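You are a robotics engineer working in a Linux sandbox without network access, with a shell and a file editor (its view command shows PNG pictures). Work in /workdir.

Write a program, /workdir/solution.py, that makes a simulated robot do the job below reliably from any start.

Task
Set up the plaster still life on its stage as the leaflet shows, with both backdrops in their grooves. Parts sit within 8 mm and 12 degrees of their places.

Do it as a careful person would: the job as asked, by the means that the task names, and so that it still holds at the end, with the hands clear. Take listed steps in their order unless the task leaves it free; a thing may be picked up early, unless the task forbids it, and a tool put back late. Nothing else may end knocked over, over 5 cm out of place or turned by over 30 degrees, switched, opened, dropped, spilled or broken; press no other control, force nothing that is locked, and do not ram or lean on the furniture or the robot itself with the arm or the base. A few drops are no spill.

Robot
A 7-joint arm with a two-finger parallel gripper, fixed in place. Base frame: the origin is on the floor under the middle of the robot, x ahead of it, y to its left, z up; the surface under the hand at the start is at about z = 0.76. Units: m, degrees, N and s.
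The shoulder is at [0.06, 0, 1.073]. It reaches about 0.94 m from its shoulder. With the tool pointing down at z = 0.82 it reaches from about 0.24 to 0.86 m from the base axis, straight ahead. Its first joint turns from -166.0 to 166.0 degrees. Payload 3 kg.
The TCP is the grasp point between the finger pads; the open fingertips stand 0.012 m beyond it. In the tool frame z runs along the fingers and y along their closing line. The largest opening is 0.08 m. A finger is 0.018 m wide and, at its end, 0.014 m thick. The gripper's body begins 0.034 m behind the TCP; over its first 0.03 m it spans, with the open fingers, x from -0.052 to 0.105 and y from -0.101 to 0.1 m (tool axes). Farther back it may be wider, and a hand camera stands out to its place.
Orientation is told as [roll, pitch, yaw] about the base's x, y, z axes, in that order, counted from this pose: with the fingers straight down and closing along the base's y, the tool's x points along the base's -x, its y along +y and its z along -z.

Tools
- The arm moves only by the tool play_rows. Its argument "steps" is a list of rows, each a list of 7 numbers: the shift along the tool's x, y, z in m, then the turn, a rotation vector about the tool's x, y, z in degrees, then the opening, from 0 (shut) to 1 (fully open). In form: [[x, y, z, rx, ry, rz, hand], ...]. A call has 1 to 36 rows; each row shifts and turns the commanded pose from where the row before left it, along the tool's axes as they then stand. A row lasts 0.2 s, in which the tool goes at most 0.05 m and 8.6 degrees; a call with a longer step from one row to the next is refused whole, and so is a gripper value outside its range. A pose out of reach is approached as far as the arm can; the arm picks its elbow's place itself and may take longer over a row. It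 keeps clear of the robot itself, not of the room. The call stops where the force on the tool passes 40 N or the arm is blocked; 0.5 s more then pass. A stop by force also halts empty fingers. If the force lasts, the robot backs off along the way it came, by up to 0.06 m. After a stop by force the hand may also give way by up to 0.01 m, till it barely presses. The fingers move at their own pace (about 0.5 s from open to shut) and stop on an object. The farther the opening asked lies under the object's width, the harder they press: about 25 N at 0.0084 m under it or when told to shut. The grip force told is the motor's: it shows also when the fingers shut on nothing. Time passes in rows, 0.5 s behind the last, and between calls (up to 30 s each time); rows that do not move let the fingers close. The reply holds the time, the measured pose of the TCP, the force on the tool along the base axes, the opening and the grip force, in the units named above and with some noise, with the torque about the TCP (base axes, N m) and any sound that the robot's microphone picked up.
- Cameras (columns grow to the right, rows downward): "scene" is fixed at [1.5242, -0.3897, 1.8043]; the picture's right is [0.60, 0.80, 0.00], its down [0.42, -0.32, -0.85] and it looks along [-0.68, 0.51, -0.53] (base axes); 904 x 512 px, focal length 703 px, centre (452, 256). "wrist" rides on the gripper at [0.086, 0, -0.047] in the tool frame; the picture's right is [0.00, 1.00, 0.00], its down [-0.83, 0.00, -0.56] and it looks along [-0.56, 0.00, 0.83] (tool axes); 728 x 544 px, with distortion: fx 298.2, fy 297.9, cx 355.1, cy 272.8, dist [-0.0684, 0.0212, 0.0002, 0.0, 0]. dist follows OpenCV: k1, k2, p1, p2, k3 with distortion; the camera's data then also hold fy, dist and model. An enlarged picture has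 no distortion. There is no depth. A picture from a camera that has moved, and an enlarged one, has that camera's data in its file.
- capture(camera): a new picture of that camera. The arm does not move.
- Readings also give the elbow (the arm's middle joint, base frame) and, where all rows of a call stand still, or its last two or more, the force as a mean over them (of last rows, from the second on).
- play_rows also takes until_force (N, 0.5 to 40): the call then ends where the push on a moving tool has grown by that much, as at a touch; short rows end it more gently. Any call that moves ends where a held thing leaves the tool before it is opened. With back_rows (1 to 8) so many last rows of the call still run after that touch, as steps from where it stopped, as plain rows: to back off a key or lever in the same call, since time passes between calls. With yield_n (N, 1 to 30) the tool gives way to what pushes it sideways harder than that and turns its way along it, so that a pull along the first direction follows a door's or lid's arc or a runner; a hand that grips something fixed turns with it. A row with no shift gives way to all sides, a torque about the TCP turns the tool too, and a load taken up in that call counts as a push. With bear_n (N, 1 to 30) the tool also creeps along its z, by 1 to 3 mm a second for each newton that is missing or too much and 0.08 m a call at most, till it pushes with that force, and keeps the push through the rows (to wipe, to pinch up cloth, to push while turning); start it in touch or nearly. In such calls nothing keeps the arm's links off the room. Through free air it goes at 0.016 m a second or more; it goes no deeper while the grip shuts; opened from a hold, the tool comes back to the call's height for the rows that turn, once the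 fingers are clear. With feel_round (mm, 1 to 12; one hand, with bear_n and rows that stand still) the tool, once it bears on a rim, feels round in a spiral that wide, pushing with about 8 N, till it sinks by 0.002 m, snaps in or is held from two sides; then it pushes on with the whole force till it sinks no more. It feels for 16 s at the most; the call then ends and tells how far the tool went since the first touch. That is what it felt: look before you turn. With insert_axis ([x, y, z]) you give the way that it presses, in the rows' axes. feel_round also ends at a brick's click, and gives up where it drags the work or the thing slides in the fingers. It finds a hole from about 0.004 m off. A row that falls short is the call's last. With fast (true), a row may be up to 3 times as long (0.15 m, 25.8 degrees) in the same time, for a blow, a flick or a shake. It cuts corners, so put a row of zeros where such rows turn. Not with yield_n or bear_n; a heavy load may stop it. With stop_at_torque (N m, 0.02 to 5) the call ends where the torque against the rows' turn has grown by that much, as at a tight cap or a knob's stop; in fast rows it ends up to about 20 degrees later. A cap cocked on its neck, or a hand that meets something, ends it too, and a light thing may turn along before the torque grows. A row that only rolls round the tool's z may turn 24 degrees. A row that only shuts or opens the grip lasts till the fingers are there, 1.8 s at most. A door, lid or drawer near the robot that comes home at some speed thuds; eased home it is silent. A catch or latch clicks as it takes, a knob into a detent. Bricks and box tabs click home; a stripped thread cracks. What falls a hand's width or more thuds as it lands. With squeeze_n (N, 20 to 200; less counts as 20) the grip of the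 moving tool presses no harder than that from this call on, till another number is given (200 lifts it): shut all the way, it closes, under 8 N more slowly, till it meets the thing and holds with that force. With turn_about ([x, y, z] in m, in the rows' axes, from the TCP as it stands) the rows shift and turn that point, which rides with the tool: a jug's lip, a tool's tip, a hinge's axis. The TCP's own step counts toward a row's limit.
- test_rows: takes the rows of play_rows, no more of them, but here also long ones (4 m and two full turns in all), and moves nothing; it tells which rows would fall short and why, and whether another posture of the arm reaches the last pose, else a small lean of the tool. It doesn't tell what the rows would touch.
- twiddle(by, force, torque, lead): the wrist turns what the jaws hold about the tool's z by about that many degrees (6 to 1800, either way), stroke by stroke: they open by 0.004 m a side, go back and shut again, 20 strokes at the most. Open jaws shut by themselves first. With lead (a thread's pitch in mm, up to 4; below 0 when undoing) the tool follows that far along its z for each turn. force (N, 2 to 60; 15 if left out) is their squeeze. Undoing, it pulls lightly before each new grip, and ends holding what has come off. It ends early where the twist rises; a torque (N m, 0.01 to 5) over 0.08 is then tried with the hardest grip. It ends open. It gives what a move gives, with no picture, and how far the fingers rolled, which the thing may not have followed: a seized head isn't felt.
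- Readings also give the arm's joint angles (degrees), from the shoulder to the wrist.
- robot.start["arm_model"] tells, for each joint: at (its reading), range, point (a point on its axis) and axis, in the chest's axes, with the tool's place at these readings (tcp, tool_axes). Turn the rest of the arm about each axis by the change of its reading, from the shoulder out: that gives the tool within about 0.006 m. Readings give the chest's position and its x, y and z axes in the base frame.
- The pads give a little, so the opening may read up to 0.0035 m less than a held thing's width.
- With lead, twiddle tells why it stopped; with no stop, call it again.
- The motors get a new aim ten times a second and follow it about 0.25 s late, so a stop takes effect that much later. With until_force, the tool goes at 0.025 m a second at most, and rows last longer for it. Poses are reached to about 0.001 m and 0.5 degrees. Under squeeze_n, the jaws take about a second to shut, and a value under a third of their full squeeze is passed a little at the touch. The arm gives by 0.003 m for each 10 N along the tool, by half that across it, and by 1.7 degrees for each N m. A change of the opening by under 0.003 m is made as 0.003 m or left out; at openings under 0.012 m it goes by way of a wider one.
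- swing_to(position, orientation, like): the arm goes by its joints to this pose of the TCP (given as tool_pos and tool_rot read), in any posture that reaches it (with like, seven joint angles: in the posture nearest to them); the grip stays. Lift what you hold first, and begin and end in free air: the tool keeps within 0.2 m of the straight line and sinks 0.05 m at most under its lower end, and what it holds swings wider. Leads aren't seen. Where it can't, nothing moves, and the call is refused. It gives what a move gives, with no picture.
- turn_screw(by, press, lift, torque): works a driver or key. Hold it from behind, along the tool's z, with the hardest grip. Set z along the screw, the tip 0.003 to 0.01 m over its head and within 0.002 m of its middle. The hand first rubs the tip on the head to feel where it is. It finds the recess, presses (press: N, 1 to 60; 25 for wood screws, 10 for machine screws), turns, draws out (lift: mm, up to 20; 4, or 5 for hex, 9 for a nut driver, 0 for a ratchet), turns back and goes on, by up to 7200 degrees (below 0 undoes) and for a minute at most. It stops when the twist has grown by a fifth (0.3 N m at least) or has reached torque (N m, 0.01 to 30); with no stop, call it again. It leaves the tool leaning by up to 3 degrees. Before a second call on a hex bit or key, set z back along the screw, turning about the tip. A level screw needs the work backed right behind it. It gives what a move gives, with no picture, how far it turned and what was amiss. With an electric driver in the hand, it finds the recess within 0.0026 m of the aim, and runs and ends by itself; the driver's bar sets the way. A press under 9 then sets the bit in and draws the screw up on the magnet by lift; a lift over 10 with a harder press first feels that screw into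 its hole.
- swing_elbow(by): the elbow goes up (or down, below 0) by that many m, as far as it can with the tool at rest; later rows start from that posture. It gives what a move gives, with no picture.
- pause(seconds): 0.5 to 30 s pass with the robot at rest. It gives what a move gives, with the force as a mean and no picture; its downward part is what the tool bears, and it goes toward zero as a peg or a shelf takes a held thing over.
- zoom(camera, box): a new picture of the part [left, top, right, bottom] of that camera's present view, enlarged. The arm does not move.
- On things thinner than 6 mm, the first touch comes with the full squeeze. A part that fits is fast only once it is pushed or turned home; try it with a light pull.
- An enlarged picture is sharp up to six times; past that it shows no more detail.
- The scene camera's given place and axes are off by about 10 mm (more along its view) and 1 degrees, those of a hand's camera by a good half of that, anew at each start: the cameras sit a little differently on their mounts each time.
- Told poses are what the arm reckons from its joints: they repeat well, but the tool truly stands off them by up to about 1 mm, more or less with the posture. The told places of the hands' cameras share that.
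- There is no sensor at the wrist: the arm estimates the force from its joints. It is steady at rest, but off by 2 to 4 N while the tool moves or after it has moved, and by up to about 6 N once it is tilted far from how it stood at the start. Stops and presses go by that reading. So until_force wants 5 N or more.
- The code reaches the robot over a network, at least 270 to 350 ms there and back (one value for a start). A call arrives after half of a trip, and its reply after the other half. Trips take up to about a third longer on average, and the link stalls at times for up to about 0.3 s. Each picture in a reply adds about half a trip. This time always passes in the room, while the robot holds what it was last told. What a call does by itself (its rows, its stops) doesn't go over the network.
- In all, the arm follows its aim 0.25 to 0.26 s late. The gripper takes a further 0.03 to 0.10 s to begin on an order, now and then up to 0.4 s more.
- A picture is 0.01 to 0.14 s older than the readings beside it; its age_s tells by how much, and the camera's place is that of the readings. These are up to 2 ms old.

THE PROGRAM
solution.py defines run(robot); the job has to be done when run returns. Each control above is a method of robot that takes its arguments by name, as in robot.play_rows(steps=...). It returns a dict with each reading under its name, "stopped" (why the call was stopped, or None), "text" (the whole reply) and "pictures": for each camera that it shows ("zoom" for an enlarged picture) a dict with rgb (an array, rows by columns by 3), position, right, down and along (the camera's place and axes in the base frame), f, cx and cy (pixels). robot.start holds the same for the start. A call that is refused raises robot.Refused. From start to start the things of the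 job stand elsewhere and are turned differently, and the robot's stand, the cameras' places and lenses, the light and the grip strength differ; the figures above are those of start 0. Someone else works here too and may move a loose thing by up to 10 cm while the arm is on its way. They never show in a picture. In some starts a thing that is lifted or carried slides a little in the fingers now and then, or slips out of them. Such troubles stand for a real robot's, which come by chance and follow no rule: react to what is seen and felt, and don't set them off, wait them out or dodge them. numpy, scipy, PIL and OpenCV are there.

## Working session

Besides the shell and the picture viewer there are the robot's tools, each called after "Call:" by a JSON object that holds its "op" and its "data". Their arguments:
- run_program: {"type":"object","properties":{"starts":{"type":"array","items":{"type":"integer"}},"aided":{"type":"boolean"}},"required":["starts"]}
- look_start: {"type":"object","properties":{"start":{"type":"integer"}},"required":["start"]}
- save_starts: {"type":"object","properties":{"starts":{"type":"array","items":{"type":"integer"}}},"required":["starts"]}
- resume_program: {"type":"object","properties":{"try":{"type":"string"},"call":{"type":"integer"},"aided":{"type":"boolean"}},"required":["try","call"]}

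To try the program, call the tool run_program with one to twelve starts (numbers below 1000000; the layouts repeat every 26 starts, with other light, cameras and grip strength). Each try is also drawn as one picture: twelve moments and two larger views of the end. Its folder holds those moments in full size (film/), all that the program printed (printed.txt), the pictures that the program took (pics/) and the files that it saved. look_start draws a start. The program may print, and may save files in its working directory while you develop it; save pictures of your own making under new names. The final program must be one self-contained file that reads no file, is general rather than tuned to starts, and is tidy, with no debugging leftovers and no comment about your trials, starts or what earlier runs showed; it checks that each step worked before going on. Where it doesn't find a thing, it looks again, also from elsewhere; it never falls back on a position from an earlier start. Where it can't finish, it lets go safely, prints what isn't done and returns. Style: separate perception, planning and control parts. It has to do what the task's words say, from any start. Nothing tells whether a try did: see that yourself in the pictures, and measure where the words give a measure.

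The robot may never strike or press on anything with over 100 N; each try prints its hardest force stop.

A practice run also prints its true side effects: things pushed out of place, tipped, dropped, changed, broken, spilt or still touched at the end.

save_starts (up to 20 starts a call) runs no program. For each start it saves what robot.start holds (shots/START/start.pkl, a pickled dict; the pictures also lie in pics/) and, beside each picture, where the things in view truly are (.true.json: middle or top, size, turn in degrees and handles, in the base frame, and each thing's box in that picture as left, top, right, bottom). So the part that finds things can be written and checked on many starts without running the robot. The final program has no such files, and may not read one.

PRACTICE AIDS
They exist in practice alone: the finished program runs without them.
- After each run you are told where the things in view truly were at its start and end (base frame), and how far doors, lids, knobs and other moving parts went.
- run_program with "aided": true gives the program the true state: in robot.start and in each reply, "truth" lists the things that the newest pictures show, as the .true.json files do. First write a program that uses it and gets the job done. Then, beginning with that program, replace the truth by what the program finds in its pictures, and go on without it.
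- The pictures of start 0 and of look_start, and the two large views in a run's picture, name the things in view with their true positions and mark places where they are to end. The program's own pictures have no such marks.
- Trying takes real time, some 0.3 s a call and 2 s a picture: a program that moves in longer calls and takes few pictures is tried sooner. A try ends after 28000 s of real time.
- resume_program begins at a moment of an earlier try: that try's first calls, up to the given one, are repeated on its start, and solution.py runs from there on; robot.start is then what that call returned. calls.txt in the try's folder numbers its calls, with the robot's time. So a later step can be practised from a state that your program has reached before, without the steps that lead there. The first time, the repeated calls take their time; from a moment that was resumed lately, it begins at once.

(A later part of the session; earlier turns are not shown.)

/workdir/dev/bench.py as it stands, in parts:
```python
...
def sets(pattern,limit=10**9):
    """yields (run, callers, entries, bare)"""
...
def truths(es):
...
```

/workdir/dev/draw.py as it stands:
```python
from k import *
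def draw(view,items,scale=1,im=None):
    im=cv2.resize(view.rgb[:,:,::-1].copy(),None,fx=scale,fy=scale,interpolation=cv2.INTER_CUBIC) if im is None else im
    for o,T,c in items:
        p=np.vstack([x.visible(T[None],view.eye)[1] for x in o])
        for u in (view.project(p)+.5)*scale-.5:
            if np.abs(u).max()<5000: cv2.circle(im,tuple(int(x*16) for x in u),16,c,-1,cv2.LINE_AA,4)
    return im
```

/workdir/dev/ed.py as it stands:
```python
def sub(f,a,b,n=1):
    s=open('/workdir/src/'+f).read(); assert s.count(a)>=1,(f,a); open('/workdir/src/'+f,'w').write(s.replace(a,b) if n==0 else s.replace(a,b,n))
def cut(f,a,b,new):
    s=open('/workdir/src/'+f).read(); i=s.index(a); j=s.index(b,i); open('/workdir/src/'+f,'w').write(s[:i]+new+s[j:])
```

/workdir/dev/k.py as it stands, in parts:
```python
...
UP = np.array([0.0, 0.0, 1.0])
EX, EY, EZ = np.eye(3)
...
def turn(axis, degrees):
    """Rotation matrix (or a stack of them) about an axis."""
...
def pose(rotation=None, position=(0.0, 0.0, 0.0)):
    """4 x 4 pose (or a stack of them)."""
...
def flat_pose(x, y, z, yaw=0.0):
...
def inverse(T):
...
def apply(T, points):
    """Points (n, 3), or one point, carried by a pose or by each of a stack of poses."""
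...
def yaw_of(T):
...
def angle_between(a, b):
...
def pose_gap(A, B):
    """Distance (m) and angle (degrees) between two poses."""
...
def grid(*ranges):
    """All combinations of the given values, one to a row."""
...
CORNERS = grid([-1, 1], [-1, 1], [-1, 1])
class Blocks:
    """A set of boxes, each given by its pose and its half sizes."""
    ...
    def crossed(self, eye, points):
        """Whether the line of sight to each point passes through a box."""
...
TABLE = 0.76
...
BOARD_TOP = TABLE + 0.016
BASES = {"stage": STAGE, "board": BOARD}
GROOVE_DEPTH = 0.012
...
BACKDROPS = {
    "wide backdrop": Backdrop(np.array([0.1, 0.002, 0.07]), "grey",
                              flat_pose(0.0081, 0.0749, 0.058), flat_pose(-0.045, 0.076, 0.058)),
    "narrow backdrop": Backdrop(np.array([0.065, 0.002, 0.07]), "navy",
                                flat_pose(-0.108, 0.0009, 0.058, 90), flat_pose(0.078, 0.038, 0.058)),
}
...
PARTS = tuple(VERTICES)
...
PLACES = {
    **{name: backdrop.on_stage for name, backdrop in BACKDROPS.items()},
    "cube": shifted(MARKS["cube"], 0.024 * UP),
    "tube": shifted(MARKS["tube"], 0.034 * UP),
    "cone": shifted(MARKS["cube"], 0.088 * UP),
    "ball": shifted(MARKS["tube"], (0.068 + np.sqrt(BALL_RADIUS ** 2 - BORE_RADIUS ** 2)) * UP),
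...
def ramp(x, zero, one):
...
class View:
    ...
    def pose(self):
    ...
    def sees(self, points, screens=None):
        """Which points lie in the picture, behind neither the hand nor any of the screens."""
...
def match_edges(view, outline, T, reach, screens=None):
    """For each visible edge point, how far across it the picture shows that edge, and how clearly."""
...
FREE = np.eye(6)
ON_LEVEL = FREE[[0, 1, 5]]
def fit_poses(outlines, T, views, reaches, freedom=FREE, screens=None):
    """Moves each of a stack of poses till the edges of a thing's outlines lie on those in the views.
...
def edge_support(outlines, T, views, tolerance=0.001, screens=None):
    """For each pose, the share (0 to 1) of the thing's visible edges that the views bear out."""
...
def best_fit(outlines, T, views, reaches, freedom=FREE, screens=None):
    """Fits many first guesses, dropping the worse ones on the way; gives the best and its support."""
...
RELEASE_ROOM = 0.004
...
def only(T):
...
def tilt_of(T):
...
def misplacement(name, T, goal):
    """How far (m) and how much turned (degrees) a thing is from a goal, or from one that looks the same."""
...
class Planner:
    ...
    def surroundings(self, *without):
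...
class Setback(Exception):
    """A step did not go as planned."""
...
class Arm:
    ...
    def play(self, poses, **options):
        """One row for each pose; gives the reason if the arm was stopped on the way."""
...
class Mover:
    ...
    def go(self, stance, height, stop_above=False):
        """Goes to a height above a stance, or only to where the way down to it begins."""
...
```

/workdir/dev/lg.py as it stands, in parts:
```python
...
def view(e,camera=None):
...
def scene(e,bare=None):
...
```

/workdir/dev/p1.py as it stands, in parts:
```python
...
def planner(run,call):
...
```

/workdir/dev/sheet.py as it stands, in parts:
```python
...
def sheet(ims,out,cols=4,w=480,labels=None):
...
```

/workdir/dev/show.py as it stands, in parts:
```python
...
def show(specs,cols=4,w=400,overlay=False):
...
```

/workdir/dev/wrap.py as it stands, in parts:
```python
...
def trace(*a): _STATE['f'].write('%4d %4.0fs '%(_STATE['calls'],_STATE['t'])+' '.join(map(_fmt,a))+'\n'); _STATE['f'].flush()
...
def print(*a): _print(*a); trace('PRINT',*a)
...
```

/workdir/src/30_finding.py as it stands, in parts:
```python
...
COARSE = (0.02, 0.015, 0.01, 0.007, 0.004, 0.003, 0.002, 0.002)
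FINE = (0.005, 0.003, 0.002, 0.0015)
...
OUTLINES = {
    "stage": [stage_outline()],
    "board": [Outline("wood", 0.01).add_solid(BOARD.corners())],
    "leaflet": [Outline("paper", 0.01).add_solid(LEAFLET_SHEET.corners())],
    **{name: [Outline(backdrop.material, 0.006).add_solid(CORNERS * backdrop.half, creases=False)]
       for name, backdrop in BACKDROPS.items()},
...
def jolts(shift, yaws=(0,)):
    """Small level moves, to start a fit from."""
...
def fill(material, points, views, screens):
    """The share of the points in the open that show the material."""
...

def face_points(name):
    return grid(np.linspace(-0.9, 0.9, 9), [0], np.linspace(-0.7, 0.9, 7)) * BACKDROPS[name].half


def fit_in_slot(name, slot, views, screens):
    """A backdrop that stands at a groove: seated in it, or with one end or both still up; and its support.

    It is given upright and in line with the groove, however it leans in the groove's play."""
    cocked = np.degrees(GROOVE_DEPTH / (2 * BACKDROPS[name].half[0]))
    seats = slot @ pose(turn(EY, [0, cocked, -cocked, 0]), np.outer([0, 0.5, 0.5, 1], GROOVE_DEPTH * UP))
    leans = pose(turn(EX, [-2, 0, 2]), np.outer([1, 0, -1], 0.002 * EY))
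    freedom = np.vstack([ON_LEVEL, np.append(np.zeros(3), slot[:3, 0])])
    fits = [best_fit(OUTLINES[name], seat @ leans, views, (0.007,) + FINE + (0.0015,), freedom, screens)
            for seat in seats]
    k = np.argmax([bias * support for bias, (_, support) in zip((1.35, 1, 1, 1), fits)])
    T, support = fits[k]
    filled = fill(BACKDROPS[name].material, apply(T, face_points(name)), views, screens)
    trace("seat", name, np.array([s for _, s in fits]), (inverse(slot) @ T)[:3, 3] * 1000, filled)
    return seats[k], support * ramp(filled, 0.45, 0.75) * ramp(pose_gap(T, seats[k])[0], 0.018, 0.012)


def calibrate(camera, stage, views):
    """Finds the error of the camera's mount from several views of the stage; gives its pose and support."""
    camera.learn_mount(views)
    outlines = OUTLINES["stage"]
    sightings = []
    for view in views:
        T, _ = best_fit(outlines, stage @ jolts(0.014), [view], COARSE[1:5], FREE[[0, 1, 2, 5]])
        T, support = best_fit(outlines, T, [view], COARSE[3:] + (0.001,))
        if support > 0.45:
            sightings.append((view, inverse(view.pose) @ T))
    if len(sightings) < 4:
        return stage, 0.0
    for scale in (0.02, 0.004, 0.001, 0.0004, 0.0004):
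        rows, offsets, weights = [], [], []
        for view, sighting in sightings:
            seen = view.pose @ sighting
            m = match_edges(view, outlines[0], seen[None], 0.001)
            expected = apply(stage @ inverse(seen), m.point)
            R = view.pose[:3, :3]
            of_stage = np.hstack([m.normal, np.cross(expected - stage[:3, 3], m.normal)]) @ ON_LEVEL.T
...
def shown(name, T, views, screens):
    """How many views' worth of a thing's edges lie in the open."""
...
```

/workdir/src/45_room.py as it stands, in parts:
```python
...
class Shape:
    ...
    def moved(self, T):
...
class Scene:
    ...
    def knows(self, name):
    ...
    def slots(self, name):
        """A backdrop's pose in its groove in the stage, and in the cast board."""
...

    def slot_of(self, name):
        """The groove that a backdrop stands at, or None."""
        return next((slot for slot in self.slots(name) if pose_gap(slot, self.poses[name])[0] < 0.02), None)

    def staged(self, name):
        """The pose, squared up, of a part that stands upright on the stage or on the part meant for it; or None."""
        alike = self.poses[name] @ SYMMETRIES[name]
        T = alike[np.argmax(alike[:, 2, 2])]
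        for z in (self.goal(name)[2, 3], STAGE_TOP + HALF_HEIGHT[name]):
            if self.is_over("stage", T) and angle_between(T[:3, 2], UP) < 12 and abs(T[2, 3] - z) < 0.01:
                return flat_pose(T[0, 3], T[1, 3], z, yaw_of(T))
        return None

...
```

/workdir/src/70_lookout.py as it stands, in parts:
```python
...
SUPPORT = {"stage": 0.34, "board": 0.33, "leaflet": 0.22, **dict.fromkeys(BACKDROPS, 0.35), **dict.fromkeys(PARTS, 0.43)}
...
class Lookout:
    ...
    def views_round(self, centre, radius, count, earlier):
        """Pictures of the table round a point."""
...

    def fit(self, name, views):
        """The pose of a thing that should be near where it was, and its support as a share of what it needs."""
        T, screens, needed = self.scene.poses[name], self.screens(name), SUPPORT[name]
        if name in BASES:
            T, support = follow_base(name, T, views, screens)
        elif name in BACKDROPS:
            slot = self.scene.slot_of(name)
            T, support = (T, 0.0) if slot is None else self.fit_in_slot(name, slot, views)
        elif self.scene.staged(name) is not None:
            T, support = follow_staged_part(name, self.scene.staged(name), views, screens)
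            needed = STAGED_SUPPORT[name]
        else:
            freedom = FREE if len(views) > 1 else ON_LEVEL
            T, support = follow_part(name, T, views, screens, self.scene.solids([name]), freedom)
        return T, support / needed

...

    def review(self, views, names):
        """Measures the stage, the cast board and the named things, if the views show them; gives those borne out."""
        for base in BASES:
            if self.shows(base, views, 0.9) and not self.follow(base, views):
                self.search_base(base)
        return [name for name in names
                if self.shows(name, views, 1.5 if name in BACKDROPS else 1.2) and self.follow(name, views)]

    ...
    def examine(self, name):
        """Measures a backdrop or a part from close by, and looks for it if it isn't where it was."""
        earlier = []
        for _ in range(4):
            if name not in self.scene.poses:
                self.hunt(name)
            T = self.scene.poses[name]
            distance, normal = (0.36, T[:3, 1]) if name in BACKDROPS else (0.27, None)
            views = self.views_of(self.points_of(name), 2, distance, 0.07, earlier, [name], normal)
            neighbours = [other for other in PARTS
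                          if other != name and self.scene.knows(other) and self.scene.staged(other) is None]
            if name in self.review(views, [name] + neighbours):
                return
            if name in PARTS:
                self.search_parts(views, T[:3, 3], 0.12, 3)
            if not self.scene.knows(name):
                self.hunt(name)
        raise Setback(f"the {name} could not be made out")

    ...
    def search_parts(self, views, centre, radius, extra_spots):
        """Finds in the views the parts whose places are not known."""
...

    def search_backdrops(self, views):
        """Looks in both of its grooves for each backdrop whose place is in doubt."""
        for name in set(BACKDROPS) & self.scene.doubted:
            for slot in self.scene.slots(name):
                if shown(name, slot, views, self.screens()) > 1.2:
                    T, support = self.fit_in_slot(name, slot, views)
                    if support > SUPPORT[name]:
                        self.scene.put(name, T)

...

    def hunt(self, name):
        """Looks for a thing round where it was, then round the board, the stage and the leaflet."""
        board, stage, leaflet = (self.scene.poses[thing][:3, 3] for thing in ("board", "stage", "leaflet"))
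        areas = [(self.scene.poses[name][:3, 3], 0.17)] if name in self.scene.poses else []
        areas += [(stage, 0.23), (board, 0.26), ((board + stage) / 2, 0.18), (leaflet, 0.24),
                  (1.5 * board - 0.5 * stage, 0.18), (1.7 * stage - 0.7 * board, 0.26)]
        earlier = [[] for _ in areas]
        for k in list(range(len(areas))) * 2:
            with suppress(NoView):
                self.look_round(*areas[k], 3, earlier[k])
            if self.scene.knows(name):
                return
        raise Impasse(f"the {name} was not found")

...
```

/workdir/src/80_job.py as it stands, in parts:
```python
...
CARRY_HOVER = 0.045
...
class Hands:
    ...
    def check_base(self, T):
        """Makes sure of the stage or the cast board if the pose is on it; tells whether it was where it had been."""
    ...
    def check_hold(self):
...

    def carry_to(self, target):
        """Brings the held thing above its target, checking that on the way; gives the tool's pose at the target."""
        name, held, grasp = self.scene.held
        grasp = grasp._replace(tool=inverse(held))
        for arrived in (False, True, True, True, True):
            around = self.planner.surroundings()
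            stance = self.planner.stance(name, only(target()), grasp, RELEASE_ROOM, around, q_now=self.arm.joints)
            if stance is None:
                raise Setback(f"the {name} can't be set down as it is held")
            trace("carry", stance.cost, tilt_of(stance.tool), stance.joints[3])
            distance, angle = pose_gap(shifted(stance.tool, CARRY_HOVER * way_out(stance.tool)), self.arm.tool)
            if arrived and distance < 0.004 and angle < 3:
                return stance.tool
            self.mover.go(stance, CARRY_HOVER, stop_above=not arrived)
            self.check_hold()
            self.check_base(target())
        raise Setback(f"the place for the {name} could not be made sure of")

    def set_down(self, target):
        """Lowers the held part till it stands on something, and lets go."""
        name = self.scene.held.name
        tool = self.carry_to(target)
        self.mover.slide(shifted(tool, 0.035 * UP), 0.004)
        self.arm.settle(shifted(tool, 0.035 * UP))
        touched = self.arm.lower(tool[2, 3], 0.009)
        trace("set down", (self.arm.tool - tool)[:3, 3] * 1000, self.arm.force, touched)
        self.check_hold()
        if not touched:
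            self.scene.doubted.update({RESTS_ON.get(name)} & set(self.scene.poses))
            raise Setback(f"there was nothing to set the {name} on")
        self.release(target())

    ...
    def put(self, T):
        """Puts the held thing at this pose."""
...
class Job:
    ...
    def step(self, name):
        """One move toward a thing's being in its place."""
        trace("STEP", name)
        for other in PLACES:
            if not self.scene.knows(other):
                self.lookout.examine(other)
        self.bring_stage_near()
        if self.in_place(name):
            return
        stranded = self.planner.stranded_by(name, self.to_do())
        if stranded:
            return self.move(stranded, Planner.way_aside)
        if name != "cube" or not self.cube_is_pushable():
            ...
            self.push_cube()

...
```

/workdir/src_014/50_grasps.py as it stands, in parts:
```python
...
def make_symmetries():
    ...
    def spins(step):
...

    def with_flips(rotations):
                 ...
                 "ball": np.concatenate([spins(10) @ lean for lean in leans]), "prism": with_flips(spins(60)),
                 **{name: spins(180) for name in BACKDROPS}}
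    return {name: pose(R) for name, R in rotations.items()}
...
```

```bash
cd /workdir/dev; python tr.py 015_0 0 500 'follow (stage|board)|seat|spot' | cut -c1-230; echo; python tr.py 015_14 0 60 'seat|spot' | cut -c1-260; tail -1 ../runs/015_start*/trace.txt
```

```text
4: overview stage 0.66 | overview 0.43 0.32
15: calibration 0.77 5 [-2.,1.3,-15.]
23: f.wide 4 1.6 [0.,-0.,0.] 0 | f.narrow 4 1.9 [-0.,-0.,0.] 0 | STEP wide | wish [-0.016,-0.015,0.] | stage push 0.074 [-27,-21,0.] 30 55
33: search stage 0.74 [-13,-7.2]
42: search board 0.41 [-0.76,0.25] | f.wide 2 1.9 [0.,-0.,0.] 0 | plan wide True 1.7 [-21.,0.,43.] 10 120 0
50: grip wide 0.0038 0.004 [-0.1,1.5,1.7]
51: carry 1 10 56
54: carry 0.98 10 57
56: beside 12 True
60: down [1.6,-0.2,12] 0.2 [0.6,0.7,1.4]
67: f.wide 2 1.7 [-0.,0.,-0.] 0 | placed wide (0,0) | STEP narrow
71: f.narrow 2 1.8 [-0.,-0.,0.] 0 | f.cube 2 1.8 [-0.9,-1.7,-0.5] 1.4 | f.ball 2 1.9 [-0.4,-3.6,-0.2] 0 | f.prism 2 1.6 [0.7,-1.5,-0.6] 0.87 | plan narrow True 0.31 [0.,0.,43.] 10 125 0
79: grip narrow 0.0036 0.004 [0.2,1.2,1.2]
80: carry 0.092 10 67
82: carry 0.095 10 67
84: carry 0.096 10 67
86: beside 12 True
90: down [2.4,0.7,12] -0.1 [0.9,0.1,1.6]
97: f.narrow 2 2 [0.,-0.,0.] 0 | placed narrow (0,0) | STEP cube
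101: f.cube 2 1.6 [0.7,1.6,0.2] 1.3 | f.ball 2 1.6 [0.3,3.4,-0.4] 0 | f.prism 2 1.6 [-1.,1.5,0.5] 0.87 | plan cube True 0.85 [0.,0.,2.] 0.072 146 0
104: f.cube 1 0 [6.1,-5.4,0.] 0.14
108: f.cube 2 0 [8.4,-7.8,-1.3] 8.4 | f.ball 2 1.6 [0.33,-0.12,0.49] 0 | f.prism 2 1.6 [0.84,-0.47,0.22] 0.64
112: f.cube 2 1.8 [-0.77,0.37,-1] 0.09 | f.ball 2 1.6 [-0.69,-0.35,-0.73] 0 | f.prism 2 1.7 [-1.1,0.38,-1.2] 0.81 | PRINT Setback: the cube is not where it was. | STEP cube
117: f.cube 2 1.8 [0.25,-0.29,-0.4] 0.18 | f.ball 2 1.7 [0.096,-0.24,-0.08] 0 | f.prism 2 1.6 [0.13,-0.093,-0.41] 0.22 | plan cube True 0.81 [-2.7,0.,7.5] 20 126 0
120: f.cube 1 1.8 [-0.56,0.28,0.] 0.0244
124: grip cube 0.0478 0.048 [-2.8,2.1,1.8]
125: carry 0.25 20 103
127: carry 0.25 20 103
129: carry 0.25 20 103
133: set down [-0.84,-0.19,-0.73] [-0.4,1.4,1.6] True
140: f.cube 2 2.4 [-0.97,-0.72,0.] 0.39 | placed cube (0.00121,0.39)
143: f.cube 1 2.3 [0.05,-0.26,0.] 0.38
150: f.cube 2 2.1 [-0.34,0.88,0.] 0.36 | pushed [-0.1,-18,0.]
153: f.cube 1 2.2 [0.19,0.004,0.] 0.086
160: f.cube 2 2.1 [-0.22,0.14,0.] 0.11 | pushed [0.28,-0.19,0.] | STEP tube
164: f.tube 2 1.2 [0.6,1.7,0.2] 0.4 | plan tube True 1.2 [0.,0.,27.] 0.13 135 0
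167: f.tube 1 1.8 [-0.39,-0.58,0.] 0.00279
172: grip tube 0.0415 0.042 [-0.4,0.9,1.7]
173: carry 0.0395 0 76
176: carry 0.0395 0 76
178: carry 0.0395 0 76
182: set down [0.51,0.17,-0.2] [0.1,0.6,1.8] True
189: f.tube 2 1.8 [-0.16,-0.7,0.] 0 | placed tube (0.000717,0) | STEP cone
193: f.cone 2 1.5 [-0.8,1.8,-0.3] 0.15 | plan cone False 11 [-6.1,0.,-12] 45 137 23
196: f.cone 1 1.5 [0.002,0.26,0.] 0.35
201: grip cone 0.036 0.0369 [1.9,-0.6,0.8]
202: carry 0.87 37 88
204: carry 0.85 37 82
206: carry 0.85 37 82
210: set down [-0.018,-0.14,-0.86] [-2.1,2.8,4.1] True
217: f.cone 2 0.98 [8.6,3.4,-6.9] 12
221: f.cone 2 1.7 [-0.29,0.43,-0.41] 0.38 | f.ball 2 1.9 [-0.42,-0.93,-0.092] 0 | placed cone (0.0164,23) | STEP cone
225: f.cone 2 1.7 [-0.23,-0.13,0.67] 0.27 | f.ball 2 1.8 [-0.056,0.27,0.56] 0 | plan cone True 3.9 [0.,0.,12.] 0.22 113 0
228: f.cone 1 1.4 [-1.1,0.24,0.] 0.00282
233: grip cone 0.0205 0.0214 [1.5,0.5,2.]
234: carry 3.4 0 57
236: carry 3.3 0 58
238: carry 3.2 0 58
240: carry 3.3 0 58
242: set down [-0.1,0.1,2.6] [-0.3,-0.6,1.9] True
249: f.cone 2 1.3 [2.7,-0.8,0.] 0 | placed cone (0.00285,0) | STEP ball
253: f.ball 2 1.9 [0.56,1.1,0.3] 0 | plan ball True 1.6 [0.,0.,2.] 0 138 0
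256: f.ball 1 1.3 [-0.9,-0.46,0.] 0
261: grip ball 0.0426 0.044 [1.3,-0.4,2.3]
262: carry 1.6 15 93
264: carry 1.6 15 94
266: carry 1.6 15 94
270: set down [0.43,0.29,1.3] [0.1,0.1,3.2] True
277: f.ball 2 1.5 [2.,1.4,0.] 0 | placed ball (0.00239,0) | STEP prism
281: f.prism 2 1.4 [0.89,-0.15,1.2] 0.34 | plan prism True 1.3 [0.,0.,11.] 20 140 0
284: f.prism 1 1.6 [-0.48,-0.42,0.] 0.16
289: grip prism 0.0413 0.0416 [-0.9,0.6,1.2]
290: carry 1 20 108
292: carry 1 20 108
294: carry 1 20 108
298: set down [0.45,0.079,-0.015] [0.3,1.2,1.3] True
305: f.prism 2 1.4 [1.8,1.,0.] 0.098 | placed prism (0.00207,0.098)
311: f.wide 3 1.7 [-0.,0.,0.] 0 | f.narrow 3 2.1 [-0.,0.,0.] 0 | f.cube 3 1.6 [0.17,0.14,0.] 0.24 | f.tube 3 1.3 [0.78,0.99,0.] 0 | f.cone 3 1.2 [-1.4,-0.11,0.] 0 | f.ball 3 1.6 [-0.96,-0.51,0.] 0 | f.prism 3 1.6 [-0.72,-0.88,0.] 

4: overview stage 0.64 | overview 0.55 0.3
15: calibration 0.75 5 [-1.1,1.1,-4.7]
23: f.stage 4 1.8 [-0.,-2.1,0.] 0.075 | f.board 4 1.1 [-0.086,0.23,0.] 0.32 | f.wide 4 1.6 [0.,0.,0.] 0 | f.narrow 4 1.9 [0.,0.,0.] 0 | STEP wide | wish None
28: f.board 2 0.88 [-0.1,0.2,0.] 0.073
32: search board 0.39 [1.,1.7] | f.board 2 1.4 [0.056,-0.61,0.] 0.058 | f.wide 2 1.8 [0.,0.,0.] 0 | f.tube 2 1.4 [-1.,-1.9,-0.3] 0.4 | f.prism 2 1.4 [-0.99,-0.91,0.18] 1.1 | plan wide True 0 [0.,0.,43.] 0 114 0
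35: f.board 1 2.3 [-1.2,-1.8,0.] 0.21
40: grip wide 0.0038 0.004 [0.,1.,1.2]
41: carry 0 0 106
42: STOP stopped in row 16: the held thing left the tool; the commanded pose is now the measured on | PRINT Setback: the arm was stopped: stopped in row 16: the held thing left the tool; the command
44: STEP wide
48: f.stage 2 1.9 [-0.4,1.4,0.] 0.63 | f.board 2 1.1 [0.77,1.2,0.] 0.17 | f.wide 2 0 [0.,0.,0.] 0 | f.cube 2 0.33 [-2.7,-6.1,-1.7] 12 | f.tube 2 0 [-0.25,1.2,-0.62] 1.4 | f.prism 2 1.6 [0.5,0.56,-0.1] 0.82
54: f.board 3 1.5 [-0.35,-0.38,0.] 0.11 | f.wide 3 0 [0.,0.,0.] 0 | f.narrow 3 0 [-0.,-0.,0.] 0 | f.cube 3 1.5 [0.097,0.027,0.14] 0.15 | f.tube 3 1.6 [0.9,1.7,-0.2] 0.11 | f.cone 3 0.32 [-0.7,0.26,0.27] 0.17 | f.ball 3 0.54 [-0.22,0.28,-0.18] 0 | f.prism 3 1.5
60: f.stage 3 2 [0.66,1.2,0.] 0.68 | f.ball 3 1.7 [-0.1,2.5,1.] 0 | f.prism 3 1.5 [-0.3,2.2,-0.1] 1tail: option used in invalid context -- 1
```

```bash
cd /workdir/dev; python tr.py 015_3 0 500 'follow (stage|board)|seat|spot' | cut -c1-200 | grep -v '^[0-9]*: carry [0-9. ]*$' | head -120
```

```text
4: overview stage 0.6 | overview 0.49 0.27
15: calibration 0.69 5 [4.8,-2.1,-7.5]
23: f.wide 4 1.7 [0.,-0.,-0.] 0 | f.narrow 4 2 [-0.,-0.,-0.] 0 | STEP wide | wish None
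27: f.wide 2 1.8 [0.,0.,0.] 0 | f.cube 2 1.7 [-0.26,-0.48,0.059] 1.9 | f.tube 2 1 [-0.2,-1.6,4.4] 1.1 | plan wide True 2.8 [42.,0.,52.] 20 85 0
35: grip wide 0.0036 0.004 [0.3,0.,2.5]
42: beside 12 True
46: down [-4.1,-0.3,11] 0 [0.9,-1.2,3.7]
53: f.wide 2 2 [0.,0.,0.] 0 | placed wide (0,0) | STEP narrow
57: f.ball 2 1.7 [-0.21,0.33,-0.28] 0 | plan ball False 1.2 [0.,0.,2.] 0 98 0
60: f.ball 1 1.6 [-0.5,1,0.] 0
65: grip ball 0.0426 0.044 [0.9,-0.5,0.4]
74: set down [0.005,0.49,0.94] [0.1,-1.4,1.5] True
81: f.ball 2 1.8 [-0.39,-0.9,0.45] 0 | f.prism 2 1.7 [-0.42,0.34,0.081] 0.8 | placed ball (0.00108,0) | STEP narrow
85: f.narrow 2 2.1 [0.,-0.,0.] 0 | f.cube 2 1.7 [-0.32,0.18,-0.5] 0.84 | plan narrow True 0 [0.,0.,43.] 0 96 0
93: grip narrow 0.0036 0.004 [0.1,0.4,1.6]
100: beside 12 True
104: down [0.037,-0.93,0.1] 12 [-1.,-0.2,2.4]
105: STOP stopped in row 5: it sank and bears again, or is held from two sides; the commanded pose i
106: felt [-0.5,2.3,12] 0.1 [-0.5,-1.3,2.3]
113: f.narrow 2 2.1 [0.,0.,0.] 0 | placed narrow (0,0) | STEP cube
117: f.cube 2 1.6 [1.7,-0.4,0.6] 1.8 | f.tube 2 1.1 [-0.,1.4,-3.] 0.91 | f.cone 2 1.5 [1.1,0.,1.6] 0.6 | f.prism 2 1.5 [1.6,-0.6,-0.6] 0.52 | plan cube True 0.62 [0.,0.,2.] 0.97 121 0
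120: f.cube 1 1.5 [-0.29,-0.94,0.] 0.36
125: grip cube 0.0479 0.048 [-0.4,-0.9,2.]
127: STOP stopped in row 9: the held thing left the tool; the commanded pose is now the measured one | PRINT Setback: the arm was stopped: stopped in row 9: the held thing left the tool; the commande
129: STEP cube
133: f.cube 2 0.72 [12,9.3,0.2] 0.81 | f.cone 2 1.8 [-2.4,0.6,-1.6] 2 | f.prism 2 1.5 [-1.5,0.52,0.57] 0.54
137: f.cube 2 1.7 [-0.27,-0.13,-0.24] 0.95 | f.cone 2 1.7 [1.1,-0.029,0.37] 1.8 | f.ball 2 1.7 [-0.26,-0.28,0.095] 0 | f.prism 2 1.3 [0.089,-0.58,0.13] 1.3
142: f.cube 2 1.6 [0.062,-0.044,0.32] 0.97 | f.cone 2 1.8 [-0.15,-0.1,0.95] 0.17 | f.ball 2 1.7 [-0.028,0.34,0.41] 0 | f.prism 2 1.4 [-0.15,0.55,0.18] 0.98 | plan cube True 0.5 [0.,0.,2.] 0.55 116 0
145: f.cube 1 1.6 [-0.24,1.1,0.] 0.051
150: grip cube 0.0479 0.048 [-0.3,-0.1,0.2]
159: set down [-0.64,0.31,0.56] [-0.5,-1.1,2.] True
166: f.cube 2 2.3 [-1.4,0.79,0.] 0.44 | placed cube (0.00157,0.44)
169: f.cube 1 2.4 [0.31,-0.44,0.] 0.48
176: f.cube 2 2.1 [0.77,-0.64,0.] 0.33 | pushed [-0.6,-19,0.]
179: f.cube 1 2 [0.31,0.15,0.] 0.5
186: f.cube 2 2 [1.7,-0.9,0.] 0.42 | pushed [0.31,-1.4,0.] | STEP tube
190: f.tube 2 1.6 [0.39,-0.42,1.4] 0.54 | plan tube True 6.3 [0.,0.,18.] 50 66 0
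193: f.tube 1 1.7 [-0.9,2.,0.] 0.31
198: grip tube 0.0409 0.042 [-0.4,0.6,4.2]
208: set down [-0.4,0.7,1.9] [-1.4,-2.1,2.8] True
215: f.tube 2 1.9 [-0.2,1.8,0.] 0 | placed tube (0.00181,0) | STEP cone
219: f.cone 2 1.8 [0.083,-0.088,-0.44] 0.19 | plan cone True 3.3 [0.,0.,12.] 0.19 127 0
222: f.cone 1 1.9 [0.53,-0.014,0.] 0.00117
227: grip cone 0.0208 0.0214 [-0.5,0.5,1.7]
238: PRINT Setback: the place for the cone could not be made sure of.
251: set down [0.,0.8,2.7] [0.2,-0.6,2.1] True
254: STEP cone
259: f.cone 2 1.6 [0.,0.1,2.3] 0.36 | plan cone True 3.4 [0.,0.,12.] 0.36 97 0
262: f.cone 1 1.4 [0.01,-0.82,0.] 0.00105
267: grip cone 0.0205 0.0214 [-1.2,1.,0.8]
278: PRINT Setback: the place for the cone could not be made sure of.
289: PRINT Setback: the place for the cone could not be made sure of.
293: STEP cone
297: f.cone 2 1.5 [-0.1,-0.7,2.2] 0.49
302: f.cone 2 1.6 [-0.56,-0.43,0.43] 0.28 | plan cone True 3.4 [0.,0.,12.] 0.25 98 0
305: f.cone 1 0.75 [-0.12,-0.43,0.] 0.00383
310: grip cone 0.0205 0.0214 [-0.2,1.3,3.]
312: STOP stopped in row 15: the held thing left the tool; the commanded pose is now the measured on | PRINT Setback: the arm was stopped: stopped in row 15: the held thing left the tool; the command
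314: STEP cone
318: f.cone 2 0.11 [-4.4,1.6,3.1] 4.3 | f.ball 2 1.9 [0.19,-1.1,-0.89] 0
322: f.cone 2 1.7 [-0.49,1.4,0.17] 0.49 | f.prism 2 1.3 [-0.073,0.23,-0.098] 1.1
327: f.cone 2 1.4 [0.17,0.055,-0.41] 0.54 | f.prism 2 1.3 [0.38,-0.085,-0.081] 0.27 | plan cone True 3.4 [0.,0.,12.] 0.31 97 0
330: f.cone 1 1.2 [-0.3,-1.1,0.] 0.00421
335: grip cone 0.0208 0.0214 [-0.3,1.3,1.5]
346: PRINT Setback: the place for the cone could not be made sure of.
357: PRINT Setback: the place for the cone could not be made sure of.
361: STEP cone
365: f.cone 2 1.6 [1.2,0.6,2.7] 0.24
370: f.cone 2 1.6 [-0.55,-0.64,-0.031] 0.41 | plan cone True 3.4 [0.,0.,12.] 0.17 98 0
373: f.cone 1 1.1 [-0.006,-0.84,0.] 0.00117
378: grip cone 0.0208 0.0214 [-0.4,1.3,1.9]
389: PRINT Setback: the place for the cone could not be made sure of.
391: STOP stopped in row 25: the held thing left the tool; the commanded pose is now the measured on | PRINT Setback: the arm was stopped: stopped in row 25: the held thing left the tool; the command
393: STEP cone
397: f.cone 2 0 [7.2,9.5,0.6] 3.6
403: f.cone 3 0 [-4.8,6.3,-0.8] 4.8 | f.ball 3 1.8 [-0.29,1.1,0.61] 0 | f.prism 3 1.4 [-0.45,-0.069,0.2] 0.6
407: f.cone 2 1.6 [0.34,0.8,0.058] 0.17 | f.prism 2 1.4 [-0.003,-0.6,-0.92] 0.78
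412: f.cone 2 1.5 [0.93,-0.17,0.32] 0.51 | plan cone True 3.4 [0.,0.,12.] 0.61 96 0
415: f.cone 1 1.1 [-0.67,-1.2,0.] 0.00358
420: grip cone 0.0208 0.0214 [-0.9,0.,1.4]
431: PRINT Setback: the place for the cone could not be made sure of.
442: PRINT Setback: the place for the cone could not be made sure of.
446: PRINT Not done: cone, ball, prism. | real 1.5e+03 cpu 121
```

```bash
cd /workdir; ls runs/015_start14 runs/015_start14/film; head -c 600 runs/015_start14/calls.txt; sed -n 38,46p runs/015_start14/calls.txt | cut -c1-200; for i in 0 3 14; do tail -n 1 runs/015_start$i/trace.txt; done; cd dev; python show.py 015_14:46,48,50,52,54,56 3 520
```

```text
runs/015_start14:
calls.txt
film
film.png
log.pkl
pics
printed.txt
solution.py
trace.txt

runs/015_start14/film:
00_0s.png
01_26s.png
02_52s.png
03_70s.png
04_100s.png
05_122s.png
06_157s.png
07_192s.png
08_248s.png
09_314s.png
10_375s.png
11_430s.png
1 3.8 s play_rows
2 4.1 s capture
3 8.6 s play_rows
4 8.9 s capture
5 18.8 s play_rows
6 19.0 s zoom
7 25.5 s play_rows
8 25.8 s zoom
9 34.1 s play_rows
10 37.5 s play_rows
11 37.8 s zoom
12 40.8 s play_rows
13 41.1 s zoom
14 44.3 s play_rows
15 44.6 s zoom
16 51.7 s play_rows
17 52.0 s zoom
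18 56.4 s play_rows
19 56.8 s zoom
20 64.1 s play_rows
21 64.4 s zoom
22 70.2 s play_rows
23 70.5 s zoom
24 89.3 s play_rows
25 91.3 s play_rows
26 91.7 s zoom
27 95.2 s play_rows
28 95.5 s zoom
29 100.2 s play_rows
30 100.5 s zoom
31 104.3 s play_rows
32 104.6 s zoom
33 109.1 s play_rows
34 112.7 s play_r38 119.2 s play_rows
39 120.7 s play_rows
40 122.3 s play_rows
41 125.7 s play_rows
42 130.1 s play_rows
43 131.7 s play_rows
44 134.5 s play_rows
45 138.6 s play_rows
46 138.9 s zoom
 311  791s real 1.17e+03 cpu 100
 446 1086s real 1.53e+03 cpu 121
 132  430s real 630 cpu 146
```

View /workdir/dev/s.png

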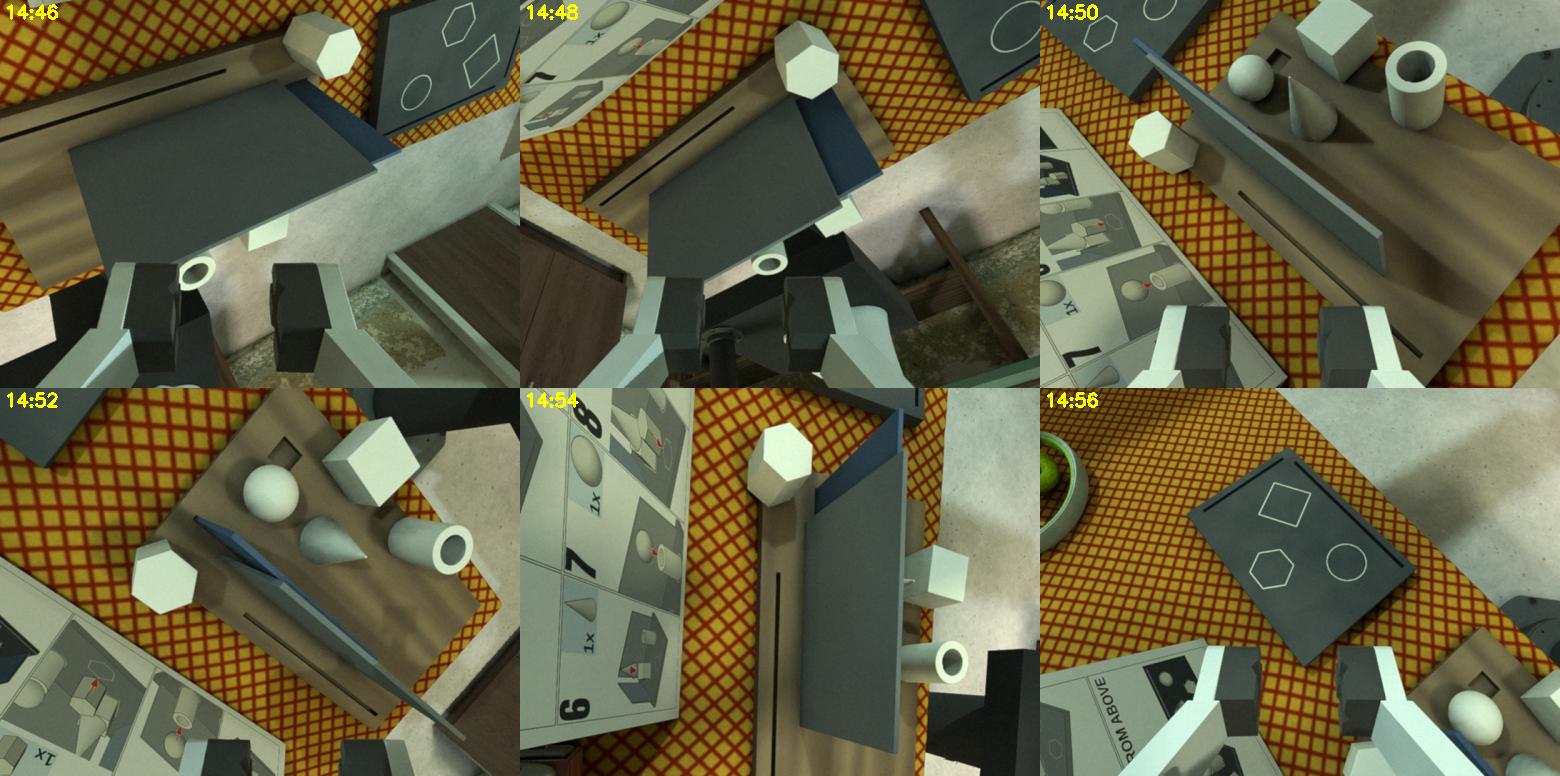

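```bash
cd /workdir/dev; python - <<'E'
from ed import *
cut('30_finding.py','def face_points(','def calibrate(','''def face_points(name):
    return grid(np.linspace(-0.85, 0.85, 6), [0], np.linspace(-0.75, 0.85, 5)) * BACKDROPS[name].half


def backdrop_fill(name, T, views, screens):
    return ramp(fill(BACKDROPS[name].material, apply(T, face_points(name)), views, screens), 0.45, 0.75)


def fit_in_slot(name, slot, views, screens):
    """A backdrop that stands at a groove: seated in it, with one end still up, or on top; and its support.

    It is given upright, however it leans in the groove's play."""
    cocked = np.degrees(GROOVE_DEPTH / (2 * BACKDROPS[name].half[0]))
    seats = slot @ pose(turn(EY, [0, cocked, -cocked, 0]), np.outer([0, 0.5, 0.5, 1], GROOVE_DEPTH * UP))
    leans = pose(turn(EX, [-2, 0, 2]), np.outer([1, 0, -1], 0.002 * EY))
    freedom = np.vstack([ON_LEVEL, np.append(np.zeros(3), slot[:3, 0])])
    fits = [best_fit(OUTLINES[name], seat @ leans, views, (0.007,) + FINE + (0.0015,), freedom, screens)
            for seat in seats]
    k = np.argmax([bias * support for bias, (_, support) in zip((1.2, 1, 1, 1), fits)])
    T, support = fits[k]
    trace("seat", name, np.array([s for _, s in fits]), (inverse(slot) @ T)[:3, 3] * 1000)
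    support *= backdrop_fill(name, T, views, screens) * ramp(pose_gap(T, seats[k])[0], 0.016, 0.01)
    return flat_pose(*T[:3, 3], yaw_of(T)) if k == 3 else seats[k], support


def fit_loose_backdrop(name, guesses, stage, views, screens):
    """The best fit of a backdrop that is in no groove, and its support. It must not cover marks that show."""
    fits = fit_poses(OUTLINES[name], guesses, views, COARSE, FREE, screens)
    supports = edge_support(OUTLINES[name], fits, views, 0.001, screens)
    marks = [(view, match_edges(view, OUTLINES["stage"][0], stage[None], 0.002, screens)) for view in views]
    for k, T in enumerate(fits):
        plate = Blocks(T, BACKDROPS[name].half - [0.006, 0, 0.006])
        covered = np.concatenate([m.strength[plate.crossed(view.eye, m.point)] for view, m in marks] + [np.zeros(30)])
        supports[k] *= (ramp(covered.mean(), 0.35, 0.15) * backdrop_fill(name, T, views, screens)
                        * ramp(shown(name, T, views, screens), 0.7, 1.4)
                        * ramp(apply(T, CORNERS * BACKDROPS[name].half)[:, 2].min(), TABLE - 0.014, TABLE - 0.006))
    return fits[np.argmax(supports)], supports.max()


def loose_backdrop_guesses(name, views, centre, radius, screens):
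    """Poses near the centre, standing, leaning or lying, at which the views show a backdrop's colour up to its rim."""
    half, cell = BACKDROPS[name].half, 0.012
    steps = np.arange(-radius - 0.13, radius + 0.13, cell)
    heights = TABLE + np.arange(0.002, 0.24, cell)
    points = grid(centre[0] + steps, centre[1] + steps, heights)
    seen = np.array([view.sees(points, screens) for view in views])
    likeness = np.array([view.likeness(BACKDROPS[name].material, points) for view in views])
    volume = ((likeness * seen).sum(0) / np.maximum(seen.sum(0), 1)) ** 3
    middles = points[(volume > 0.5) & (np.linalg.norm((points - centre)[:, :2], axis=1) < radius)]
    volume = volume.reshape(len(steps), len(steps), len(heights))
    rim = grid(np.linspace(-1, 1, 6), [0], np.linspace(-1, 1, 5))
    probes = np.vstack([face_points(name), rim[np.abs(rim).max(1) == 1] * (half + 0.016)])
    guesses, scores = [np.zeros((0, 4, 4))], []
    for yaw, lean, roll in grid(np.arange(0, 360, 12), np.arange(0, 91, 15), [0, 90]):
        R = turn(UP, yaw) @ turn(EX, lean) @ turn(EY, roll)
        at = middles[np.abs(middles[:, 2] - np.abs(R[2]) @ half - BOARD_TOP) < 0.02]
        if len(at):
            cells = np.round((at[:, None] + probes @ R.T - points[0]) / cell).astype(int)
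            values = volume[tuple(np.clip(cells, 0, np.array(volume.shape) - 1).transpose(2, 0, 1))]
            inside, outside = (part.mean(1) for part in np.split(values, [len(face_points(name))], 1))
            guesses.append(pose(R, at[np.argmax(inside - 0.7 * outside)])[None])
            scores.append(np.max(inside - 0.7 * outside))
    return np.concatenate(guesses)[np.argsort(scores)[::-1][:50]]


''')
cut('45_room.py','    def slot_of(','    def staged(','''    def slot_of(self, name):
        """The groove that a backdrop stands at, or None."""
        for slot in self.slots(name):
            distance, angle = misplacement(name, self.poses[name], slot)
            if distance < 0.02 and angle < 7:
                return slot
        return None

''')
sub('50_grasps.py','**{name: spins(180) for name in BACKDROPS}}','**{name: with_flips(spins(180)) for name in BACKDROPS}}')
cut('70_lookout.py','    def fit_in_slot(','    def fit(','''    def plate_screens(self, name):
        """What may hide a backdrop's edges: its foot may be down in a groove."""
        return sum((BASES[base].moved(self.scene.poses[base]) for base in BASES), self.screens(name))

''')
sub('70_lookout.py','''        elif name in BACKDROPS:
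            slot = self.scene.slot_of(name)
            T, support = (T, 0.0) if slot is None else self.fit_in_slot(name, slot, views)
''','''        elif name in BACKDROPS and self.scene.slot_of(name) is not None:
            T, support = fit_in_slot(name, self.scene.slot_of(name), views, self.plate_screens(name))
        elif name in BACKDROPS:
            T, support = fit_loose_backdrop(name, T @ jolts(0.006), self.scene.poses["stage"], views, self.plate_screens(name))
''')
cut('70_lookout.py','    def search_backdrops(','    def hunt(','''    def search_backdrop(self, name, views, centre, radius):
        """Looks for a backdrop in both of its grooves, and wherever it may have fallen."""
        screens = self.plate_screens(name)
        fits = [fit_in_slot(name, slot, views, screens) for slot in self.scene.slots(name)
                if shown(name, slot, views, screens) > 1.0]
        guesses = loose_backdrop_guesses(name, views, centre, radius, screens)
        if len(guesses):
            fits.append(fit_loose_backdrop(name, guesses, self.scene.poses["stage"], views, screens))
        T, support = max(fits, key=lambda fit: fit[1], default=(None, 0.0))
        trace("loose", name, [round(f[1], 2) for f in fits], T is not None and (T[:3, 3], angle_between(T[:3, 1], UP)))
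        if support > SUPPORT[name]:
            self.scene.put(name, T)

    def look_round(self, centre, radius, count, earlier=None):
        """Checks all that is round a point, and finds what is missing there."""
        views = self.views_round(centre, radius, count, [] if earlier is None else earlier)
        self.review(views, BACKDROPS)
        for name in self.scene.doubted & set(BACKDROPS):
            self.search_backdrop(name, views, centre, radius)
        self.review(views, PARTS, bases=())
        self.search_parts(views, centre, 1.2 * radius, 8)

''')
sub('70_lookout.py','''    def review(self, views, names):
        """Measures the stage, the cast board and the named things, if the views show them; gives those borne out."""
        for base in BASES:''','''    def review(self, views, names, bases=tuple(BASES)):
        """Measures the stage, the cast board and the named things, if the views show them; gives those borne out."""
        for base in bases:''')
sub('70_lookout.py','''        areas = [(self.scene.poses[name][:3, 3], 0.17)] if name in self.scene.poses else []''','''        areas = [(self.scene.poses[name][:3, 3], 0.17 if name in PARTS else 0.24)] if name in self.scene.poses else []''')
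sub('70_lookout.py','''            if name not in self.scene.poses:
                self.hunt(name)
''','''            if name not in self.scene.poses or (name in BACKDROPS and name in self.scene.doubted):
                self.hunt(name)
''')
cut('80_job.py','    def carry_to(','    def set_down(','''    def carry_to(self, target):
        """Brings the held thing above its target, checking that on the way; gives the tool's pose at the target."""
        name, held, grasp = self.scene.held
        grasp = grasp._replace(tool=inverse(held))
        for _ in range(3):
            around = self.planner.surroundings()
            stance = self.planner.stance(name, only(target()), grasp, RELEASE_ROOM, around, q_now=self.arm.joints)
            if stance is None:
                raise Setback(f"the {name} can't be set down as it is held")
            trace("carry", stance.cost, tilt_of(stance.tool), stance.joints[3])
            grip = inverse(stance.place) @ stance.tool
            for stop_above in (True, False):
                self.mover.go(stance._replace(tool=target() @ grip), CARRY_HOVER, stop_above)
                self.check_hold()
                arrived = pose_gap(target() @ grip, self.arm.tool)[0] < CARRY_HOVER + 0.005
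                if not self.check_base(target()):
                    break
                if arrived:
                    return target() @ grip
        raise Setback(f"the place for the {name} could not be made sure of")

''')
sub('80_job.py','''        for other in PLACES:
            if not self.scene.knows(other):
                self.lookout.examine(other)
''','''        for other in PLACES:
            may_be_covered = other in PARTS and any(self.scene.slot_of(plate) is None for plate in BACKDROPS)
            if not self.scene.knows(other) and not may_be_covered:
                self.lookout.examine(other)
''')
E
cd ..; sh dev/x.sh wrap.py; cd dev; cat > b_loose.py <<'E'
from bench import *
import sys,k
from draw import draw
from sheet import sheet
ims=[];labs=[]
for pat in sys.argv[1:]:
  for run,who,es,b in sets(pat):
    if who[:2]!=('views_of','views_round') or len(es)<3: continue
    s=scene(es[0],b); th=truths(es)
    for n in s.doubted&set(BACKDROPS):
        vs=views(es); sc=sum((BASES[x].moved(s.poses[x]) for x in BASES),s.screens([n]))
        T=vs[0].pose; c=T[:3,3]+T[:3,2]*(BOARD_TOP-T[2,3])/T[2,2]
        t=time.time(); g=loose_backdrop_guesses(n,vs,c,0.25,sc); t1=time.time()-t
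        if not len(g): print(run,es[-1]['call'],n,'none'); continue
        F,sup=fit_loose_backdrop(n,g,s.poses['stage'],vs,sc)
        tc=np.array(th[n]['centre']) if n in th else np.zeros(3)
        print(run,es[-1]['call'],n[:4],'sup %.2f err'%sup,((F[:3,3]-tc)*1e3).round(),'lean %.0f'%abs(90-angle_between(F[:3,1],UP)),'true',th.get(n,{}).get('tilt'),th.get(n,{}).get('foot_top_z'),'dist %.2f'%np.linalg.norm((c-tc)[:2]),'t %.1f %.1f'%(t1,time.time()-t))
        if len(ims)<24: ims.append(draw(vs[0],[(OUTLINES[n],F,(0,0,255))])); labs.append(run[9:]+':%d %.2f'%(es[-1]['call'],sup))
sheet(ims,'/workdir/dev/s.png',4,400,labs)
E
python b_loose.py 015_start14
```

```text
015_start14 54 wide sup 0.48 err [-0.  2. -0.] lean 4 true 5 [0.776, 0.916] dist 0.03 t 1.1 2.0
015_start14 60 narr sup 0.05 err [28. -4. 14.] lean 2 true 2 [0.764, 0.904] dist 0.30 t 0.4 1.2
015_start14 60 wide sup 0.00 err [360.  -9. -37.] lean 61 true 5 [0.776, 0.916] dist 0.37 t 1.3 2.6
015_start14 66 narr sup 0.33 err [-1.  1.  1.] lean 2 true 2 [0.764, 0.904] dist 0.10 t 0.2 1.5
015_start14 66 wide sup 0.45 err [ -97. -246.   29.] lean 26 true 5 [0.776, 0.916] dist 0.05 t 1.1 2.3
015_start14 72 wide sup 0.00 err [336. -28. -50.] lean 82 true 5 [0.776, 0.916] dist 0.18 t 1.3 2.8
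015_start14 78 wide sup 0.57 err [ -2.   2. -12.] lean 4 true 5 [0.776, 0.916] dist 0.18 t 0.8 1.8
015_start14 84 narrow backdrop none
015_start14 84 wide sup 0.20 err [-26.   3.  14.] lean 1 true 5 [0.776, 0.916] dist 0.20 t 0.7 1.2
015_start14 90 narr sup 0.00 err [573. 195. -28.] lean 34 true 2 [0.764, 0.904] dist 0.55 t 0.4 1.4
015_start14 90 wide sup 0.00 err [368. -38. -38.] lean 84 true 5 [0.776, 0.916] dist 0.62 t 0.9 2.1
015_start14 96 narr sup 0.62 err [-0.  1. -0.] lean 2 true 2 [0.764, 0.904] dist 0.05 t 0.6 1.8
015_start14 96 wide sup 0.31 err [-32.  -5.  39.] lean 4 true 5 [0.776, 0.916] dist 0.03 t 0.7 1.3
015_start14 102 wide sup 0.38 err [308. -20. -69.] lean 90 true 5 [0.776, 0.916] dist 0.37 t 0.9 1.9
015_start14 108 wide sup 0.62 err [-0.  1. -9.] lean 5 true 5 [0.776, 0.916] dist 0.04 t 0.7 1.3
015_start14 114 wide sup 0.38 err [-1.  2. -6.] lean 5 true 5 [0.776, 0.916] dist 0.18 t 1.5 2.5
015_start14 120 narr sup 0.02 err [-2.  0.  1.] lean 2 true 2 [0.764, 0.904] dist 0.14 t 0.4 1.7
015_start14 120 wide sup 0.30 err [309. -53. -69.] lean 89 true 5 [0.776, 0.916] dist 0.18 t 1.4 2.5
015_start14 126 narr sup 0.32 err [6. 1. 2.] lean 2 true 2 [0.764, 0.904] dist 0.27 t 0.3 1.1
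015_start14 126 wide sup 0.29 err [-113. -285.  -27.] lean 73 true 5 [0.776, 0.916] dist 0.20 t 0.9 1.5
015_start14 132 wide sup 0.54 err [379. -15. -72.] lean 88 true 5 [0.776, 0.916] dist 0.62 t 0.6 1.3
```

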